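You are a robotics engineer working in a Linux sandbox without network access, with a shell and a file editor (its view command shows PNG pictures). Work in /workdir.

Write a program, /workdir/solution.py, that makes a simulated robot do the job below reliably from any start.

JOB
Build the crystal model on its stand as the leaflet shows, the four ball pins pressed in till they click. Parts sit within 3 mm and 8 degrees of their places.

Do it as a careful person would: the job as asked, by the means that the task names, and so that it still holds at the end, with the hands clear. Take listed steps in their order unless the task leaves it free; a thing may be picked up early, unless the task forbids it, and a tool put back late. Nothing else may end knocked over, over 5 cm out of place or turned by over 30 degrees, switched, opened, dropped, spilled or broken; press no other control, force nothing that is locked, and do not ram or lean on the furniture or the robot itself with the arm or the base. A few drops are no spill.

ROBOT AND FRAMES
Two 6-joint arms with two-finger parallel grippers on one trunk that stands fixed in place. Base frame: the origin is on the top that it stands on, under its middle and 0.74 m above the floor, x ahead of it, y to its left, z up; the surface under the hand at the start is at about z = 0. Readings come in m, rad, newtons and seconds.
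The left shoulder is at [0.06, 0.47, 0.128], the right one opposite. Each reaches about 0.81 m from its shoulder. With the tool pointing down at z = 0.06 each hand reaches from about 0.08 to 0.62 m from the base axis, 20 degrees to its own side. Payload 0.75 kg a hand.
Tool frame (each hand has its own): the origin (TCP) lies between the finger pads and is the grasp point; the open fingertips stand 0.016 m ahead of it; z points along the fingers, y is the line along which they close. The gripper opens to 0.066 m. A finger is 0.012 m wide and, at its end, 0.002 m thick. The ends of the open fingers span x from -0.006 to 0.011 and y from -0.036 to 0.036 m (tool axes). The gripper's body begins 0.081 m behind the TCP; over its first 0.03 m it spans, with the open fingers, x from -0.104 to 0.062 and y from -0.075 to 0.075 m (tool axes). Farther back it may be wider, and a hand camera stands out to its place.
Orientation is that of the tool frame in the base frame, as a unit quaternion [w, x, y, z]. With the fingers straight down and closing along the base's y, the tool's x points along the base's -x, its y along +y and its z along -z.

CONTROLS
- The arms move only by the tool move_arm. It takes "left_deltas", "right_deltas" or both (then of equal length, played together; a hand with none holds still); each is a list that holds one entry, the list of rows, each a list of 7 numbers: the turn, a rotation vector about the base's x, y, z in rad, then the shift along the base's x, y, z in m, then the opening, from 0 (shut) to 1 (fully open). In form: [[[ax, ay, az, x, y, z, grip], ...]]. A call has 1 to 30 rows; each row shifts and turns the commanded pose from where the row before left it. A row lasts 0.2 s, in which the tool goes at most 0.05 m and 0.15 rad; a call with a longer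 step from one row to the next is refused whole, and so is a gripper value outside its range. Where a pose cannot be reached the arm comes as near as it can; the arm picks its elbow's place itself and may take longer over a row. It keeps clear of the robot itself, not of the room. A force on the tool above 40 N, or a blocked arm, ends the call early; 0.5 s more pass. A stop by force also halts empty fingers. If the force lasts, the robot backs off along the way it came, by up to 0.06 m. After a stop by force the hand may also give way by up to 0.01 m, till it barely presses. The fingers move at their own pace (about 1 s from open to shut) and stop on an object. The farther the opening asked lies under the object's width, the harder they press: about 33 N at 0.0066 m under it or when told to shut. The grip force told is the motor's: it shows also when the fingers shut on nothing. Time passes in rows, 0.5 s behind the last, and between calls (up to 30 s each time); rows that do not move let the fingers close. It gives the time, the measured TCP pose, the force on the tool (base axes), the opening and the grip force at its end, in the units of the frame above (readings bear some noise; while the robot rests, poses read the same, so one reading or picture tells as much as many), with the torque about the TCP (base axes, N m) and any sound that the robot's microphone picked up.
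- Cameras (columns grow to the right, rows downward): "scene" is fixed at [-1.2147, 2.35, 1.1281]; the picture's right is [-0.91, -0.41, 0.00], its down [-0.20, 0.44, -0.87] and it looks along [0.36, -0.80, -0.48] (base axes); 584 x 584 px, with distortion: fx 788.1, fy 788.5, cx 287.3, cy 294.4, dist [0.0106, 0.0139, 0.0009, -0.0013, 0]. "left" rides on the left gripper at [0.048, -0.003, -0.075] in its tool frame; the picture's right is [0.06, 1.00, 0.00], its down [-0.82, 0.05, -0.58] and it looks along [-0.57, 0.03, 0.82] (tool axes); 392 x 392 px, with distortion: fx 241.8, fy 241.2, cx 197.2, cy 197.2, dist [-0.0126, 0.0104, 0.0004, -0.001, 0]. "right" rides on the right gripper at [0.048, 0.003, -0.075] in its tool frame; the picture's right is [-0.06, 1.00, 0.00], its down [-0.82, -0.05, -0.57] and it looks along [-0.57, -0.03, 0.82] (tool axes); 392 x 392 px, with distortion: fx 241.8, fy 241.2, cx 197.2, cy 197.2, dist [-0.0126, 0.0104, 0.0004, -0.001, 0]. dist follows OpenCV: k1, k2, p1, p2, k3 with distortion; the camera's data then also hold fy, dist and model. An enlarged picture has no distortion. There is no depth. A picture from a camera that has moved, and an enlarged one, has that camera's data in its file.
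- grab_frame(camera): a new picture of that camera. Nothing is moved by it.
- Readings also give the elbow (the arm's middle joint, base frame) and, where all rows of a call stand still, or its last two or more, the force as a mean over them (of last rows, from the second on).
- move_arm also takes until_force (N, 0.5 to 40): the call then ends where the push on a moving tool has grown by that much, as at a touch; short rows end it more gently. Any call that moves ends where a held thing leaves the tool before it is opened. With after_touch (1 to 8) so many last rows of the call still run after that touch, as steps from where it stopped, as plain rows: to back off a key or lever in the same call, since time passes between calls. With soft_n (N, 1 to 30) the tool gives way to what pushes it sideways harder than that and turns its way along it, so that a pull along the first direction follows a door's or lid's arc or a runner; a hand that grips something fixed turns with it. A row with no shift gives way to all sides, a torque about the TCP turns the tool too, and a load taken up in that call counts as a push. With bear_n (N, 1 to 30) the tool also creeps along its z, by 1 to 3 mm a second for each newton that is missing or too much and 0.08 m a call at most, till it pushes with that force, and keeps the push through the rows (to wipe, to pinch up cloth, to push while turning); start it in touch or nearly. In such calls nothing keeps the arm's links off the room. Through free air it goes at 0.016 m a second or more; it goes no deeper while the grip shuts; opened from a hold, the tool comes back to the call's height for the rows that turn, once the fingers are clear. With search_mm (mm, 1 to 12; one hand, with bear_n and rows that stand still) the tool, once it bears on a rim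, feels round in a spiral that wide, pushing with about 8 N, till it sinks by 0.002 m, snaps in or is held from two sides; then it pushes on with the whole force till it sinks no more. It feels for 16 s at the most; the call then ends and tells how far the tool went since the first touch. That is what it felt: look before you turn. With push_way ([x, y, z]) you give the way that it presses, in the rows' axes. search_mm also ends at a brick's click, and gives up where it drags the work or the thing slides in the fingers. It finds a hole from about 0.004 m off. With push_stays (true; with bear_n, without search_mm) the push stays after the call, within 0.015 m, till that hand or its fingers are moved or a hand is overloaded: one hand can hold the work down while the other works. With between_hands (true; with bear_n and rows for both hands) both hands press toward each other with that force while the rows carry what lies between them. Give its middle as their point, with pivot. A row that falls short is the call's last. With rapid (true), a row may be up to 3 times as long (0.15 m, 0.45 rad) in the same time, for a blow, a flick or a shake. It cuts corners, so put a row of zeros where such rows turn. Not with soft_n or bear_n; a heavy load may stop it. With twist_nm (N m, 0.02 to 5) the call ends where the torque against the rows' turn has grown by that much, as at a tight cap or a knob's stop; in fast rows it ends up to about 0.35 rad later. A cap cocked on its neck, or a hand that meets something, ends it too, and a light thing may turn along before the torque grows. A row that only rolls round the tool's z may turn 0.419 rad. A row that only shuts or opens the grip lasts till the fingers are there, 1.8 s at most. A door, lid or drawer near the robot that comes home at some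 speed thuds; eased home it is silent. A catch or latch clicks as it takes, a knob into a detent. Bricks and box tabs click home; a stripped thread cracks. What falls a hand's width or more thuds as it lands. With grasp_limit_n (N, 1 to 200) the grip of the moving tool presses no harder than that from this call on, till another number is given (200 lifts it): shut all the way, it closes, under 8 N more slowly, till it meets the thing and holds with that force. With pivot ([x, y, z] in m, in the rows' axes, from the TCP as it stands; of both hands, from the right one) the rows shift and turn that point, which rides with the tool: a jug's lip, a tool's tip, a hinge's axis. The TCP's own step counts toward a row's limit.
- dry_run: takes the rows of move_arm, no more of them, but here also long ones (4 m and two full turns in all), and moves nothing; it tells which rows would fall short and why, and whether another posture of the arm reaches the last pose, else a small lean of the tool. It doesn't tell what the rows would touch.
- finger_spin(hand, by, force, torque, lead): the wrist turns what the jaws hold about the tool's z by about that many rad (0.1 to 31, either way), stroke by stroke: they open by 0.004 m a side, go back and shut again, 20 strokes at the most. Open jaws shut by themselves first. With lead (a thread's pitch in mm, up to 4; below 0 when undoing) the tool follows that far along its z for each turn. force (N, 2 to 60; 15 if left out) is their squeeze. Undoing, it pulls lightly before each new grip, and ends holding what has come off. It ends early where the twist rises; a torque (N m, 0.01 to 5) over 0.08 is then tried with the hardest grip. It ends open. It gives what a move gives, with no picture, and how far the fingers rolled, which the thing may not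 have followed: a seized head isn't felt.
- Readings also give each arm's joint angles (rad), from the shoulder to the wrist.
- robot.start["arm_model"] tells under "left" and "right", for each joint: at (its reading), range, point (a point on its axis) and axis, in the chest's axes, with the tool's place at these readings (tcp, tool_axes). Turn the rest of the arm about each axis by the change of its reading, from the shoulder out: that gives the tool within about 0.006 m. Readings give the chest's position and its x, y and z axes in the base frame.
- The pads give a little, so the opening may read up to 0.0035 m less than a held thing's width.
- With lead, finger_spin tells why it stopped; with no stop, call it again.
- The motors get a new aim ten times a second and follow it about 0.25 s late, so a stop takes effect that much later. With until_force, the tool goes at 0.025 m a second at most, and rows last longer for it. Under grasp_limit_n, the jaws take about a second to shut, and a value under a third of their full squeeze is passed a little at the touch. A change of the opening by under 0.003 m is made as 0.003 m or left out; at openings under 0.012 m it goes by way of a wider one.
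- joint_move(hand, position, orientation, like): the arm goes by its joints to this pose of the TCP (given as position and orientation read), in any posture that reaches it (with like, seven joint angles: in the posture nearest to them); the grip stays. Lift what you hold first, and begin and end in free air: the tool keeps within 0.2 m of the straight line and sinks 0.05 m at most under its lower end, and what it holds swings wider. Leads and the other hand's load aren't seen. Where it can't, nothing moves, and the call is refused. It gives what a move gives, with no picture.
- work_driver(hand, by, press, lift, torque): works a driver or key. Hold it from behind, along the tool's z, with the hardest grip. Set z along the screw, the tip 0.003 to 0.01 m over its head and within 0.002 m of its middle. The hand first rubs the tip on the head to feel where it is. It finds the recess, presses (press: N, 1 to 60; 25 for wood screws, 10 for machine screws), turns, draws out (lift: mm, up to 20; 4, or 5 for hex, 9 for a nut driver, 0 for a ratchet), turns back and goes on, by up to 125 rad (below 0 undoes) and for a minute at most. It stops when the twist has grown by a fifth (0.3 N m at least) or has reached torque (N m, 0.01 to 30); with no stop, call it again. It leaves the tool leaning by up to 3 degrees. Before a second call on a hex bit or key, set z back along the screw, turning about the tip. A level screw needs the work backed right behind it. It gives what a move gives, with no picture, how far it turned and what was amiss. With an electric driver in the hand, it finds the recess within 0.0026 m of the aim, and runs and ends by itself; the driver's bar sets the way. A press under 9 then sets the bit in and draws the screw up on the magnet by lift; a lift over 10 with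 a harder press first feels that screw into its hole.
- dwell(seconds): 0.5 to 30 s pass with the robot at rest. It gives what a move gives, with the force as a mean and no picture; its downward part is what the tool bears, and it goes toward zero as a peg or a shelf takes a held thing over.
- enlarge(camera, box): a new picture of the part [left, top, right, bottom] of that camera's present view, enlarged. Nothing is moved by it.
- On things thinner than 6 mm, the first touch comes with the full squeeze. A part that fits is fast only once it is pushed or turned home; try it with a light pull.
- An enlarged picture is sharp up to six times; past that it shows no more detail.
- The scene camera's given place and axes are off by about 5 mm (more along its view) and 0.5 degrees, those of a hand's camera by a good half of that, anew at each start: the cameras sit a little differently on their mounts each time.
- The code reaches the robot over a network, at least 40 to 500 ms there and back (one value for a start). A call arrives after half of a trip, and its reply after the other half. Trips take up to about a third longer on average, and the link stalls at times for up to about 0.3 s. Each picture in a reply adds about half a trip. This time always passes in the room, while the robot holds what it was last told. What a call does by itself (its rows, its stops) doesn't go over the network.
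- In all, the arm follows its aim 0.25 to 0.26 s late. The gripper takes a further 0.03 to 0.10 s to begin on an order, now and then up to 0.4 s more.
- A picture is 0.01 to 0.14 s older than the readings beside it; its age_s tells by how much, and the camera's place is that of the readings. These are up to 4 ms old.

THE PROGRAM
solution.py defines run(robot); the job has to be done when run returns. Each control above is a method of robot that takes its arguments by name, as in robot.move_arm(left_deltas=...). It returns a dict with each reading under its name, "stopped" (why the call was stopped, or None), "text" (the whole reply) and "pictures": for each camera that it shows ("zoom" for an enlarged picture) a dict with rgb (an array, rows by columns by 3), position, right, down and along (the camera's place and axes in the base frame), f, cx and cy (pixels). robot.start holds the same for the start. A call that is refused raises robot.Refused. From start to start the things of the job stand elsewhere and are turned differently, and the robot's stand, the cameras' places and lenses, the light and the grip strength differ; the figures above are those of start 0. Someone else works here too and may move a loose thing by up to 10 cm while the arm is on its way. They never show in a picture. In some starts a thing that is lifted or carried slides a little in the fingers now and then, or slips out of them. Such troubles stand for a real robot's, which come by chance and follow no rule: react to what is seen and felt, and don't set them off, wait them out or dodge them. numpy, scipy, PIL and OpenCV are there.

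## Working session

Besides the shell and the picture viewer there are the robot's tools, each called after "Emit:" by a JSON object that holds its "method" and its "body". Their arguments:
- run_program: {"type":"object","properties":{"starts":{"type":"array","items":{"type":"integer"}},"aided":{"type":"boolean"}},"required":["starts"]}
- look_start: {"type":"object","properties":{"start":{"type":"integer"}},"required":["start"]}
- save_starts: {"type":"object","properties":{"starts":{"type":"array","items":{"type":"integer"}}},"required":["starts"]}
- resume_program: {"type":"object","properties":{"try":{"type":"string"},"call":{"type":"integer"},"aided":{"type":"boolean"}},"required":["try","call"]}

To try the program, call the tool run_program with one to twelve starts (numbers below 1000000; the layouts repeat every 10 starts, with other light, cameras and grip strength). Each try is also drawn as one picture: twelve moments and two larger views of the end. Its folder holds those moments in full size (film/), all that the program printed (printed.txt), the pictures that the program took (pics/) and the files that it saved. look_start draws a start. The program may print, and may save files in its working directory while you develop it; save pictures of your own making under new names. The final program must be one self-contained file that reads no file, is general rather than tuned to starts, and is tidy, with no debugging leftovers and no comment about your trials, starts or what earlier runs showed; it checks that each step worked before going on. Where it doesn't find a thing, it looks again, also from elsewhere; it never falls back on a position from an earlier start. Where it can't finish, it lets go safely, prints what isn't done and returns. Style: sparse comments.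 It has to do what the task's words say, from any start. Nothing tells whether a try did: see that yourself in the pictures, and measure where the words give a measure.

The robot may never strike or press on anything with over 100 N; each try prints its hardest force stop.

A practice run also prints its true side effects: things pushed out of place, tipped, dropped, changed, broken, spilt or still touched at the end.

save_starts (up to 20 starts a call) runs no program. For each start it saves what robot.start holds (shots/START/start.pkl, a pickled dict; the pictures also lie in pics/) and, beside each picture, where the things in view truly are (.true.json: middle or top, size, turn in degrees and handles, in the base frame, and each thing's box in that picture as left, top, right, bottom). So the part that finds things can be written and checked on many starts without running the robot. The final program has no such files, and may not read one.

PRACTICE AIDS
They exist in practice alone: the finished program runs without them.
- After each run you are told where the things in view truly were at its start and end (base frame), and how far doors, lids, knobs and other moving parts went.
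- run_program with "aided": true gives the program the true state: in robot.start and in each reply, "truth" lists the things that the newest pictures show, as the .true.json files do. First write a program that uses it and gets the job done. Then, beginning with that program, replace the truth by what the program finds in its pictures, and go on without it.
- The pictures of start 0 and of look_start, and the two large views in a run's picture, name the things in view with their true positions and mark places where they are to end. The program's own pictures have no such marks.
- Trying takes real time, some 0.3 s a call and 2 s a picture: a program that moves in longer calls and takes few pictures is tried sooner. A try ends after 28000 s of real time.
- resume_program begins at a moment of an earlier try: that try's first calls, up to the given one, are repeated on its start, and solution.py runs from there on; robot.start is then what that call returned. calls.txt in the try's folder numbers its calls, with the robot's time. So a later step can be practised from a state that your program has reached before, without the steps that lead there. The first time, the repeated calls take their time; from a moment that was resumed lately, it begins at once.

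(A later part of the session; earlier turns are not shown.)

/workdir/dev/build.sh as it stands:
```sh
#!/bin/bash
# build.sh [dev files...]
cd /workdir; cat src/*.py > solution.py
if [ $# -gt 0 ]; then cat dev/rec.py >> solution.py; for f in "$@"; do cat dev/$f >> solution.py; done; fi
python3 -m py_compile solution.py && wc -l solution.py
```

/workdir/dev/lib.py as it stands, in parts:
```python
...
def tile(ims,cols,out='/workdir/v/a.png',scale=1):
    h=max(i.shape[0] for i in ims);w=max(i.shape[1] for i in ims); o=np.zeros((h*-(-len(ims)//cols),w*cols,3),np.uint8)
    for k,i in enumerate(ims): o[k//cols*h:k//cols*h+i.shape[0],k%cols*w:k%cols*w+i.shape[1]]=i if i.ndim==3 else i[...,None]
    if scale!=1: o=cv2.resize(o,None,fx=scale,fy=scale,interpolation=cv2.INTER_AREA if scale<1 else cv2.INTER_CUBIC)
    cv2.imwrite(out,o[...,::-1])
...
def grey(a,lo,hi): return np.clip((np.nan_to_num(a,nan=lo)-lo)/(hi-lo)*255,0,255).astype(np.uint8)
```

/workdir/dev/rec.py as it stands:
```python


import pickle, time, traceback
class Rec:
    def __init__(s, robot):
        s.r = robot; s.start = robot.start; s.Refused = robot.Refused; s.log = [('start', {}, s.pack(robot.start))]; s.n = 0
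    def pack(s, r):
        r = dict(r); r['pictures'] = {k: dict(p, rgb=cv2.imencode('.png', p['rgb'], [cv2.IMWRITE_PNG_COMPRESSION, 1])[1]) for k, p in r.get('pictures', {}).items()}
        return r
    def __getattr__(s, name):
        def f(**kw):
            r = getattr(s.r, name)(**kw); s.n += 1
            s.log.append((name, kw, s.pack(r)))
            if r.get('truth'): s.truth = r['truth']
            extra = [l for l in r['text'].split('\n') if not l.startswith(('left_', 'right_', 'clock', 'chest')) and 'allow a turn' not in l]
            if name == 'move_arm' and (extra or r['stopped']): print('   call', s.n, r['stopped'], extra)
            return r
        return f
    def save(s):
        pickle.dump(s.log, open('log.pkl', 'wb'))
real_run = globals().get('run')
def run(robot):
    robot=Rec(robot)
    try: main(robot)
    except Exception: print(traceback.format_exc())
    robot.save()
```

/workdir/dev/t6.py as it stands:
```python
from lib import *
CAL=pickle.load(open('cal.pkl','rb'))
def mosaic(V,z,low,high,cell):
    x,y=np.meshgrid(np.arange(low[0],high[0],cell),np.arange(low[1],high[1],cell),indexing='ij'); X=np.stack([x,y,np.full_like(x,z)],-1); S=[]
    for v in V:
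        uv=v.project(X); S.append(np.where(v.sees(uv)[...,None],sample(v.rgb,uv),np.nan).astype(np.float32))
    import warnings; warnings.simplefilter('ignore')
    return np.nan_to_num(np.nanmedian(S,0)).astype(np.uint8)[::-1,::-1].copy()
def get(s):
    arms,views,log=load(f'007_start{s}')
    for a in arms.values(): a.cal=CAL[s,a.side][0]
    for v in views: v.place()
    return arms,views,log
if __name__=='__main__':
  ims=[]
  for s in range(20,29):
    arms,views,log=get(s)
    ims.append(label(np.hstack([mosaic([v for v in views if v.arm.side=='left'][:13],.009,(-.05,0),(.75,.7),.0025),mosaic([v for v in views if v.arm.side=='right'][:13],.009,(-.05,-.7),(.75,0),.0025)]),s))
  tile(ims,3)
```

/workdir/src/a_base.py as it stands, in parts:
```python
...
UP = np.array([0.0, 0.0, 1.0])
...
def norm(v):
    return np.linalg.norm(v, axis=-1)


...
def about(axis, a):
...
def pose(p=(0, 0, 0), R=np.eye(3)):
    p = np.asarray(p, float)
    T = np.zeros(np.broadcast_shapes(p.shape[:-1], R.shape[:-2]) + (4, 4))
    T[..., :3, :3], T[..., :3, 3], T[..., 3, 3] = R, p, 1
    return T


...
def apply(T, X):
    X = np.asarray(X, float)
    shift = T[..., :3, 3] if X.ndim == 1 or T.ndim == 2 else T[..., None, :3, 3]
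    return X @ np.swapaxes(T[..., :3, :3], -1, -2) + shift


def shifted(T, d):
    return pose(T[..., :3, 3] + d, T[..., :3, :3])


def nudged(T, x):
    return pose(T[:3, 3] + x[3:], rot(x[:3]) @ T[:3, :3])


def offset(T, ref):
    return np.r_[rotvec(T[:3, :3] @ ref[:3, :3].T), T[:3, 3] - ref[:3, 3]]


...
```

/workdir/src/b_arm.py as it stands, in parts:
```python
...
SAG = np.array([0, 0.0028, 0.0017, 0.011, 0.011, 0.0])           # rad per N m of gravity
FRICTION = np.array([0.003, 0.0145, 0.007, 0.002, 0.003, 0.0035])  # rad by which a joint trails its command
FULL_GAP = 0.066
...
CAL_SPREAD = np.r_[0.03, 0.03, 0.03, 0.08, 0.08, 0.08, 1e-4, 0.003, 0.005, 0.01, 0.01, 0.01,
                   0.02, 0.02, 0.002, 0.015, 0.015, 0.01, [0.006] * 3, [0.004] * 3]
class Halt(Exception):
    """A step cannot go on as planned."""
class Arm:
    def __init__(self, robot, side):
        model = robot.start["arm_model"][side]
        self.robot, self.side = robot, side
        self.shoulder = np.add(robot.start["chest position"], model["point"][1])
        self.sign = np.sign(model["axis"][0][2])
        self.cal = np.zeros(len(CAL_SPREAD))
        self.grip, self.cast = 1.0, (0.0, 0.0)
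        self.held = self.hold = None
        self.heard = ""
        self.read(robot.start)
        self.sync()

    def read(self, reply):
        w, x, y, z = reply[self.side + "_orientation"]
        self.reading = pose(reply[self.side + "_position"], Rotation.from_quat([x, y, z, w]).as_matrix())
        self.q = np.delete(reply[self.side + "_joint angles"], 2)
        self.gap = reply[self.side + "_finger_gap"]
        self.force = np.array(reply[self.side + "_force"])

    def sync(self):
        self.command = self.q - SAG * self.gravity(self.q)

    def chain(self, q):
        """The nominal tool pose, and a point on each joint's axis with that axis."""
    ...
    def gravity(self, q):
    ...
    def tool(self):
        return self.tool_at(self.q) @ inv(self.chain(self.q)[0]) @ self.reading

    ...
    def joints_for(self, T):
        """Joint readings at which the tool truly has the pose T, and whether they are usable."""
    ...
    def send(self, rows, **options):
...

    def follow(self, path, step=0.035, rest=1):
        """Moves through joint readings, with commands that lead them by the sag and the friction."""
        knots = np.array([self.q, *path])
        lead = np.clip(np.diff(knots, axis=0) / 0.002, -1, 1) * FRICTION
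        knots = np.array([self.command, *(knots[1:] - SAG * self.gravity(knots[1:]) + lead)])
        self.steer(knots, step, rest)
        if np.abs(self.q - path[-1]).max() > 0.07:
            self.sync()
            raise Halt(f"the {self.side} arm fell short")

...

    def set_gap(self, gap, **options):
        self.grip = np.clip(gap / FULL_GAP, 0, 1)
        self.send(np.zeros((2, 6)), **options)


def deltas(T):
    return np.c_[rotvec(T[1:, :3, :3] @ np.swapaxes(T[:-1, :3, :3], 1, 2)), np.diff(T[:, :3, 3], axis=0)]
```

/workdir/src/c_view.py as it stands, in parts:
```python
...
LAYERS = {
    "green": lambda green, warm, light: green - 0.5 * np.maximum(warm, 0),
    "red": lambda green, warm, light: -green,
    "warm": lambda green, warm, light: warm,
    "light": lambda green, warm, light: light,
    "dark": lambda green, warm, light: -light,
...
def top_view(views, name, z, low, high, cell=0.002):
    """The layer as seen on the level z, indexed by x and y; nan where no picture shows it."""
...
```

```bash
cd /workdir && python3 - <<'E'
s=open('src/b_arm.py').read()
a=s.index('    def follow(self'); b=s.index('    def set_gap')
s=s[:a]+'''    def follow(self, path, step=0.035, free=True):
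        """Moves through joint readings, with commands that lead them by the sag and the friction."""
        fine = between([self.q, *path], 24)
        run = np.r_[0, np.cumsum(self.row_shares(fine, step))]
        marks = np.linspace(0, run[-1], int(np.ceil(run[-1])) + 1)
        if run[-1] > 0.5:
            marks = np.unique(np.r_[marks, 0.35 * marks[1], run[-1] - marks[1] * np.array([0.45, 0.15, 0.04])])
        aims = np.stack([np.interp(marks, run, joint) for joint in fine.T], -1)
        ways = np.clip(np.diff(aims, axis=0) / np.diff(marks)[:, None] * run[-1] / 0.002, -1, 1)
        self.steer(aims[1:] - SAG * self.gravity(aims[1:]) + ways * self.friction)
        miss = self.q - path[-1]
        if np.abs(miss).max() > 0.08:
            self.sync()
            raise Halt(f"the {self.side} arm fell short")
        if free:
            self.friction = np.clip(self.friction - 0.12 * ways[-1] * miss * self.in_step, FRICTION / 2, 2 * FRICTION)
            self.command = self.command + (0.5 if self.in_step else 1) * miss
            self.in_step = True

    def row_shares(self, qs, step):
        moves = deltas(self.chain(qs)[0])
        return np.maximum.reduce([norm(moves[:, 3:]) / step, norm(moves[:, :3]) / min(0.14, 4 * step),
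                                  np.abs(np.diff(qs, axis=0)).max(1) / (5 * step)]) + 1e-9

    def steer(self, commands):
        commands = np.r_[[self.command], commands]
        counts = np.ceil(self.row_shares(commands, 0.047) * 0.97).astype(int)
        rows = [np.linspace(a, b, n, endpoint=False) for a, b, n in zip(commands, commands[1:], counts)]
        self.command = commands[-1]
        self.send(np.r_[deltas(self.chain(np.concatenate(rows + [commands[-1:]]))[0]), np.zeros((1, 6))])

    def straight(self, start, end, n=4):
        return self.joints_for(np.array([nudged(start, k * offset(end, start) / n) for k in range(1, n + 1)]))[0]

    def glide(self, T, step=0.012, free=True):
        self.follow(self.straight(self.tool(), T), step, free)

    def settle(self, T, point=(0, 0, 0), within=0.0007):
        """Corrects the pose until a point of the tool is over its aim."""
        for _ in range(6):
            miss = apply(self.tool(), point) - apply(T, point)
            if norm(miss * [1, 1, 0.4]).max() < within:
                break
            self.glide(T)
            within *= 1.12

'''+s[b:]
s=s.replace('''        self.command = self.q - SAG * self.gravity(self.q)
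''','''        self.command, self.in_step = self.q - SAG * self.gravity(self.q), False
''').replace('''        self.cal = np.zeros(len(CAL_SPREAD))
''','''        self.cal, self.friction = np.zeros(len(CAL_SPREAD)), FRICTION
''').replace('''def deltas(T):''','''def between(knots, n):
    return np.concatenate([np.linspace(a, b, n, endpoint=False) for a, b in zip(knots, knots[1:])] + [knots[-1:]])


def deltas(T):''').replace('[0.003, 0.0145, 0.007, 0.002, 0.003, 0.0035]','[0.003, 0.016, 0.007, 0.003, 0.003, 0.003]')
open('src/b_arm.py','w').write(s)
E
cat > dev/x_servo.py <<'E'
def main(robot):
    np.set_printoptions(precision=1,suppress=True,linewidth=200)
    a=Arm(robot,'left'); rng=np.random.default_rng(int(a.q[0]*1000)); n=0; E=[]
    b=Arm(robot,'right'); b.follow([b.q*[0,1,1,1,1,0]])
    while n<16:
        R=about(2,rng.uniform(-3.2,3.2))@about(1,rng.uniform(0,.6))@about(2,rng.uniform(-3.2,3.2))@np.diag([-1.,1,-1])
        T=pose([rng.uniform(.22,.38),rng.uniform(-.08,.2),.23],R); q,ok=a.joints_for(shifted(T,.025*UP))
        if not ok: continue
        n+=1; e=[]
        up=np.array([0,-.2,0,0,0,0])
        a.follow([a.q+up,q+up,q]); e+=[a.tool()[:3,3]-T[:3,3]-.025*UP]
        a.glide(T); e+=[a.tool()[:3,3]-T[:3,3]]; k=robot.n
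        a.settle(T); e+=[a.tool()[:3,3]-T[:3,3]]; k=robot.n-k
        a.glide(shifted(T,-.008*UP),.006); e+=[a.tool()[:3,3]-T[:3,3]+.008*UP]
        print(*(np.array(e)*1000),k,a.friction*1000); E.append(np.r_[np.ravel(e)*1000,k])
    print(np.sqrt(np.mean(np.square(E),0)))
E
dev/build.sh x_servo.py
```

```text
686 solution.py
```

Emit:
{"method": "run_program", "body": {"starts": [32,33], "aided": true}}

```text
start 32: the program ran to its end; ended at 201 s after 80 calls; force stops 0; side effects: none; picture: runs/009_start32/film.png
truly, at the start (base frame, m): crystal model stand middle [0.288, 0.029, 0.075], turned 11.0 degrees; green bead middle [0.266, 0.452, 0.025], turned 13.0 degrees; green bead middle [0.131, 0.301, 0.016], turned -158.0 degrees; green bead middle [0.272, 0.165, 0.016], turned 124.0 degrees; red bead middle [0.18, 0.241, 0.014], turned -47.0 degrees; green bead middle [0.359, 0.493, 0.016], turned 6.0 degrees; green bead middle [0.51, 0.33, 0.017], turned 92.0 degrees; green bead middle [0.423, 0.375, 0.025], turned -2.0 degrees; green bead middle [0.455, 0.218, 0.025], turned -18.0 degrees; red bead middle [0.455, 0.509, 0.015], turned -161.0 degrees; grey spindle bead middle [0.376, 0.302, 0.045], turned 86.0 degrees; black spacer tube middle [0.256, -0.152, 0.039], turned -94.0 degrees; black spacer tube middle [0.316, -0.156, 0.039], turned -94.0 degrees; black spacer tube middle [0.376, -0.16, 0.039], turned -94.0 degrees; black spacer tube middle [0.436, -0.164, 0.039], turned -94.0 degrees; white square frame middle [0.392, -0.296, 0.021], turned -94.0 degrees
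truly, at the end (base frame, m): crystal model stand middle [0.288, 0.029, 0.075], turned 11.0 degrees; green bead middle [0.266, 0.452, 0.025], turned 13.0 degrees; green bead middle [0.131, 0.301, 0.016], turned -158.0 degrees; green bead middle [0.272, 0.165, 0.016], turned 124.0 degrees; red bead middle [0.18, 0.241, 0.014], turned -47.0 degrees; green bead middle [0.359, 0.493, 0.016], turned 6.0 degrees; green bead middle [0.51, 0.33, 0.017], turned 92.0 degrees; green bead middle [0.423, 0.375, 0.025], turned -2.0 degrees; green bead middle [0.455, 0.218, 0.025], turned -18.0 degrees; red bead middle [0.455, 0.509, 0.015], turned -161.0 degrees; grey spindle bead middle [0.376, 0.302, 0.045], turned 86.0 degrees; black spacer tube middle [0.256, -0.152, 0.039], turned -94.0 degrees; black spacer tube middle [0.316, -0.156, 0.039], turned -94.0 degrees; black spacer tube middle [0.376, -0.16, 0.039], turned -94.0 degrees; black spacer tube middle [0.436, -0.164, 0.039], turned -94.0 degrees; white square frame middle [0.392, -0.296, 0.021], turned -94.0 degrees
[ 0.8 -0.5 -0.6] [ 0.1 -0.3 -2.3] [0.2 0.2 0.4] [-0.7 -1.1  0.2] 2 [ 2.8 15.7  6.3  2.1  1.5  2.8]
[ 0.3  2.1 -1.4] [-0.3 -0.2  0.3] [-0.3 -0.2  0.3] [-0.1 -0.5  0.4] 0 [ 2.8 16.3  6.9  2.2  2.2  2.8]
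[ 0.7  0.7 -2.6] [-0.2 -0.4 -2.5] [ 0.2 -0.1 -1.3] [-0.3 -0.6  0.8] 3 [ 2.6 16.2  7.4  2.4  2.6  3.3]
[1.  0.6 2.4] [-0.6  0.8  0.9] [-0.3 -0.   0.6] [ 0.7 -0.4  0.4] 1 [ 2.5 16.5  8.9  2.5  4.4  3.4]
[-1.2  0.7 -1.2] [ 0.6  0.5 -2.1] [ 0.1  0.1 -1.8] [-0.5  1.1 -0.9] 1 [ 2.4 17.9  7.2  2.7  3.9  3.3]
[-0.9  0.5 -0. ] [-0.5 -0.9  2.5] [0.4 0.  0.7] [-0.1  0.7 -0.2] 2 [ 2.5 18.6  9.5  2.9  5.2  3.2]
[ 2.6 -0.9  0.8] [-0.5  0.9 -0.1] [ 0.3  0.4 -0.4] [ 0.5 -0.7 -0.1] 1 [ 2.5 17.8  9.7  2.7  5.4  3.4]
[0.2 0.5 3.1] [ 0.4  0.9 -3. ] [ 0.4 -0.6  0.1] [-0.5  0.5 -2.7] 2 [ 2.5 18.2  6.7  2.4  2.7  3.2]
[ 2.   1.1 -0. ] [-1.   0.7  1.6] [0.4 0.1 0.9] [ 0.1 -0.9  0.1] 3 [ 2.  18.4  5.8  2.1  1.5  1.5]
[ 1.1  0.7 -2.5] [-0.7  0.5  2.1] [ 0.3 -0.4 -1.3] [-0.4 -0.3  1.3] 1 [ 2.1 17.6  6.2  2.2  2.   2.4]
[-1.2  1.1 -0.1] [ 0.7 -1.  -0.1] [ 0.2 -0.7  0.6] [ 0.3 -0.3 -0.5] 1 [ 2.2 19.1  7.3  2.3  2.   2.7]
[-0.7  0.9 -0.1] [-0.1 -1.1  1.9] [-0.6 -0.2  0.2] [-0.7  0.9  0.8] 1 [ 2.9 19.2  8.8  3.2  3.5  2.8]
[-1.  -0.8 -5. ] [ 0.5 -1.5 -1. ] [ 0.   0.2 -0.2] [-0.7  0.9  0.5] 1 [ 3.1 20.5  9.7  3.9  4.   2.8]
[-0.4  0.9  1.2] [0.3 1.  1.7] [ 0.  -0.2  1.1] [ 0.1 -0.3  1.7] 3 [ 3.1 21.  10.6  3.2  3.3  3.5]
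[ 1.7 -0.1 -3.6] [-0.9 -0.8  0.4] [0.2 0.  0.9] [-0.7  0.4 -0.9] 3 [ 2.4 20.1  8.4  3.   3.2  4.3]
[ 1.2  0.1 -0. ] [ 0.1  0.7 -0.9] [-0.2  0.7  1. ] [ 0.7 -0.5 -1. ] 3 [ 2.1 18.1  8.4  3.1  2.4  4.6]
[1.2 0.9 2.1 0.5 0.8 1.7 0.3 0.3 0.9 0.5 0.7 1.  2. ]

start 33: the program ran to its end; ended at 206 s after 78 calls; force stops 0; side effects: none; picture: runs/009_start33/film.png
truly, at the start (base frame, m): crystal model stand middle [0.303, 0.012, 0.075], turned 47.0 degrees; green bead middle [0.188, 0.494, 0.017], turned 50.0 degrees; green bead middle [0.26, 0.371, 0.025], turned -90.0 degrees; green bead middle [0.074, 0.268, 0.016], turned -90.0 degrees; green bead middle [0.445, 0.269, 0.025], turned -36.0 degrees; red bead middle [0.121, 0.288, 0.014], turned 0.0 degrees; green bead middle [0.325, 0.309, 0.025], turned -90.0 degrees; green bead middle [0.374, 0.251, 0.025], turned 139.0 degrees; green bead middle [0.267, 0.579, 0.017], turned 167.0 degrees; green bead middle [0.468, 0.366, 0.025], turned -74.0 degrees; red bead middle [0.294, 0.249, 0.023], turned 150.0 degrees; grey spindle bead middle [0.404, 0.403, 0.045], turned 46.0 degrees; black spacer tube middle [0.252, -0.16, 0.039], turned -88.0 degrees; black spacer tube middle [0.312, -0.158, 0.039], turned -88.0 degrees; black spacer tube middle [0.372, -0.156, 0.039], turned -88.0 degrees; black spacer tube middle [0.432, -0.154, 0.039], turned -88.0 degrees
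truly, at the end (base frame, m): crystal model stand middle [0.303, 0.012, 0.075], turned 47.0 degrees; green bead middle [0.188, 0.494, 0.017], turned 50.0 degrees; green bead middle [0.26, 0.371, 0.025], turned -90.0 degrees; green bead middle [0.074, 0.268, 0.016], turned -90.0 degrees; green bead middle [0.445, 0.269, 0.025], turned -36.0 degrees; red bead middle [0.121, 0.288, 0.014], turned 0.0 degrees; green bead middle [0.325, 0.309, 0.025], turned -90.0 degrees; green bead middle [0.374, 0.251, 0.025], turned 139.0 degrees; green bead middle [0.267, 0.579, 0.017], turned 167.0 degrees; green bead middle [0.468, 0.366, 0.025], turned -74.0 degrees; red bead middle [0.294, 0.249, 0.023], turned 150.0 degrees; grey spindle bead middle [0.404, 0.403, 0.045], turned 46.0 degrees; black spacer tube middle [0.252, -0.16, 0.039], turned -88.0 degrees; black spacer tube middle [0.312, -0.158, 0.039], turned -88.0 degrees; black spacer tube middle [0.372, -0.156, 0.039], turned -88.0 degrees; black spacer tube middle [0.432, -0.154, 0.039], turned -88.0 degrees
[-0.1  1.4 -5.1] [ 0.3 -2.1  3. ] [-0.6 -0.5  0.2] [-0.7 -0.1  0.2] 2 [ 3.1 16.1  9.5  2.7  3.7  3.4]
[-0.9  0.8  2.9] [-0.1  0.7 -1.8] [-0.6 -0.4  0.1] [-0.   0.  -0.5] 1 [ 3.2 17.7 11.2  2.7  6.   2.5]
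[ 0.2 -0.5  2.4] [-0.5  0.7 -0.6] [-0.1 -0.4  0.8] [-0.   0.3 -0.1] 2 [ 3.3 18.  10.9  2.7  5.7  2.6]
[ 0.  -0.7 -0.4] [-0.5  0.   1. ] [-0.5  0.   1. ] [0.1 0.8 0.1] 0 [ 3.3 17.5 11.3  3.4  6.   3.2]
[ 1.1 -0.1  0.3] [ 0.6 -0.1 -0.2] [ 0.6 -0.1 -0.2] [-0.1  0.7 -2.5] 0 [ 3.4 16.6 10.8  3.3  5.6  3.1]
[1.9 1.8 0.2] [-1.6 -0.3 -1.8] [ 0.6 -0.1 -1.1] [0.4 0.2 0.5] 2 [ 2.9 17.9 11.3  2.9  5.9  3.1]
[-0.7 -1.6  5.2] [-1.5  0.9 -0.4] [ 0.4 -0.4  1.3] [-0.3  0.4 -1.6] 1 [ 3.2 17.7 10.1  3.5  5.9  4.3]
[ 0.3 -0.3  1.8] [-0.3  0.2 -2.7] [-0.3  0.5  0.1] [-0.3  0.3 -1. ] 5 [ 3.2 19.4  7.2  2.9  3.3  4.4]
[-0.2 -0.6 -1.1] [0.3 0.5 1.6] [0.2 0.4 0.4] [-0.9 -0.4  0.6] 2 [ 3.  18.1  7.4  3.1  3.5  4. ]
[0.9 0.3 1.3] [ 0.3  1.  -0.6] [-0.1  0.3 -0.8] [-0.1 -0.5 -2.4] 2 [ 3.1 18.3  5.9  3.2  1.5  3.4]
[-0.5  0.5  1.8] [ 0.6  1.2 -0.2] [0.  0.3 0.4] [ 0.7 -0.4  0.3] 1 [ 3.4 19.5  7.4  3.5  3.4  3.8]
[0.  0.6 0.1] [0.  0.3 2.7] [-0.2  0.1  0.1] [-0.6  0.1  1. ] 2 [ 3.5 18.8  8.1  3.7  3.7  3.8]
[-0.3  1.8 -0.2] [ 0.3 -0.3 -0.9] [ 0.3 -0.3 -0.9] [-0.2  0.5  0.5] 0 [ 3.6 20.   8.3  3.8  4.1  3.1]
[-1.5 -1.3 -2.2] [0.9 2.1 3. ] [0.5 0.  0.1] [-0.2 -0.4 -2.3] 3 [ 2.6 17.3  7.2  3.5  3.   3. ]
[-2.4  0.1  1.4] [ 0.  -0.1  0.1] [ 0.  -0.1  0.1] [0.1 0.2 1. ] 0 [ 2.3 17.9  8.1  3.7  3.8  2.7]
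[ 0.4 -0.9  1.6] [-0.9  0.7 -0.4] [0.3 0.1 0.4] [0.3 0.4 1.1] 2 [ 2.3 17.2  7.6  3.5  3.8  3.1]
[1.  1.  2.3 0.7 1.  1.7 0.4 0.3 0.6 0.4 0.4 1.3 2. ]
```

```bash
cd /workdir/dev && cat > t8.py <<'E'
from t6 import *
LAYERS['grey']=lambda green,warm,light: -np.hypot(green,0.3*np.maximum(warm,0)).clip(0,.2)
LAYERS['white']=lambda green,warm,light: 0.25*light-np.hypot(green,0.4*np.maximum(warm,0))
ims=[]
for s in (20,23,28):
    arms,views,log=get(s)
    L=[v for v in views if v.arm.side=='left'][:13];R=[v for v in views if v.arm.side=='right'][:13]
    for V,l,z,lo,hi,y in ((L,'grey',.04,-.2,0,0),(R,'dark',.04,-5,-3,-.6),(R,'white',.025,.8,1.3,-.6)):
        im,X=top_view(V,l,z,(0,y),(.6,y+.6),.0015); ims.append(grey(im,lo,hi)[::-1,::-1])
    print([np.round(a.cast,2) for a in arms.values()])
tile(ims,3)
E
python3 t8.py
```

```text
[array([ 0.02, -0.01]), array([-0.01,  0.01])]
[array([ 0.01, -0.03]), array([-0.02, -0.11])]
[array([-0.06,  0.25]), array([-0.01, -0.05])]
```

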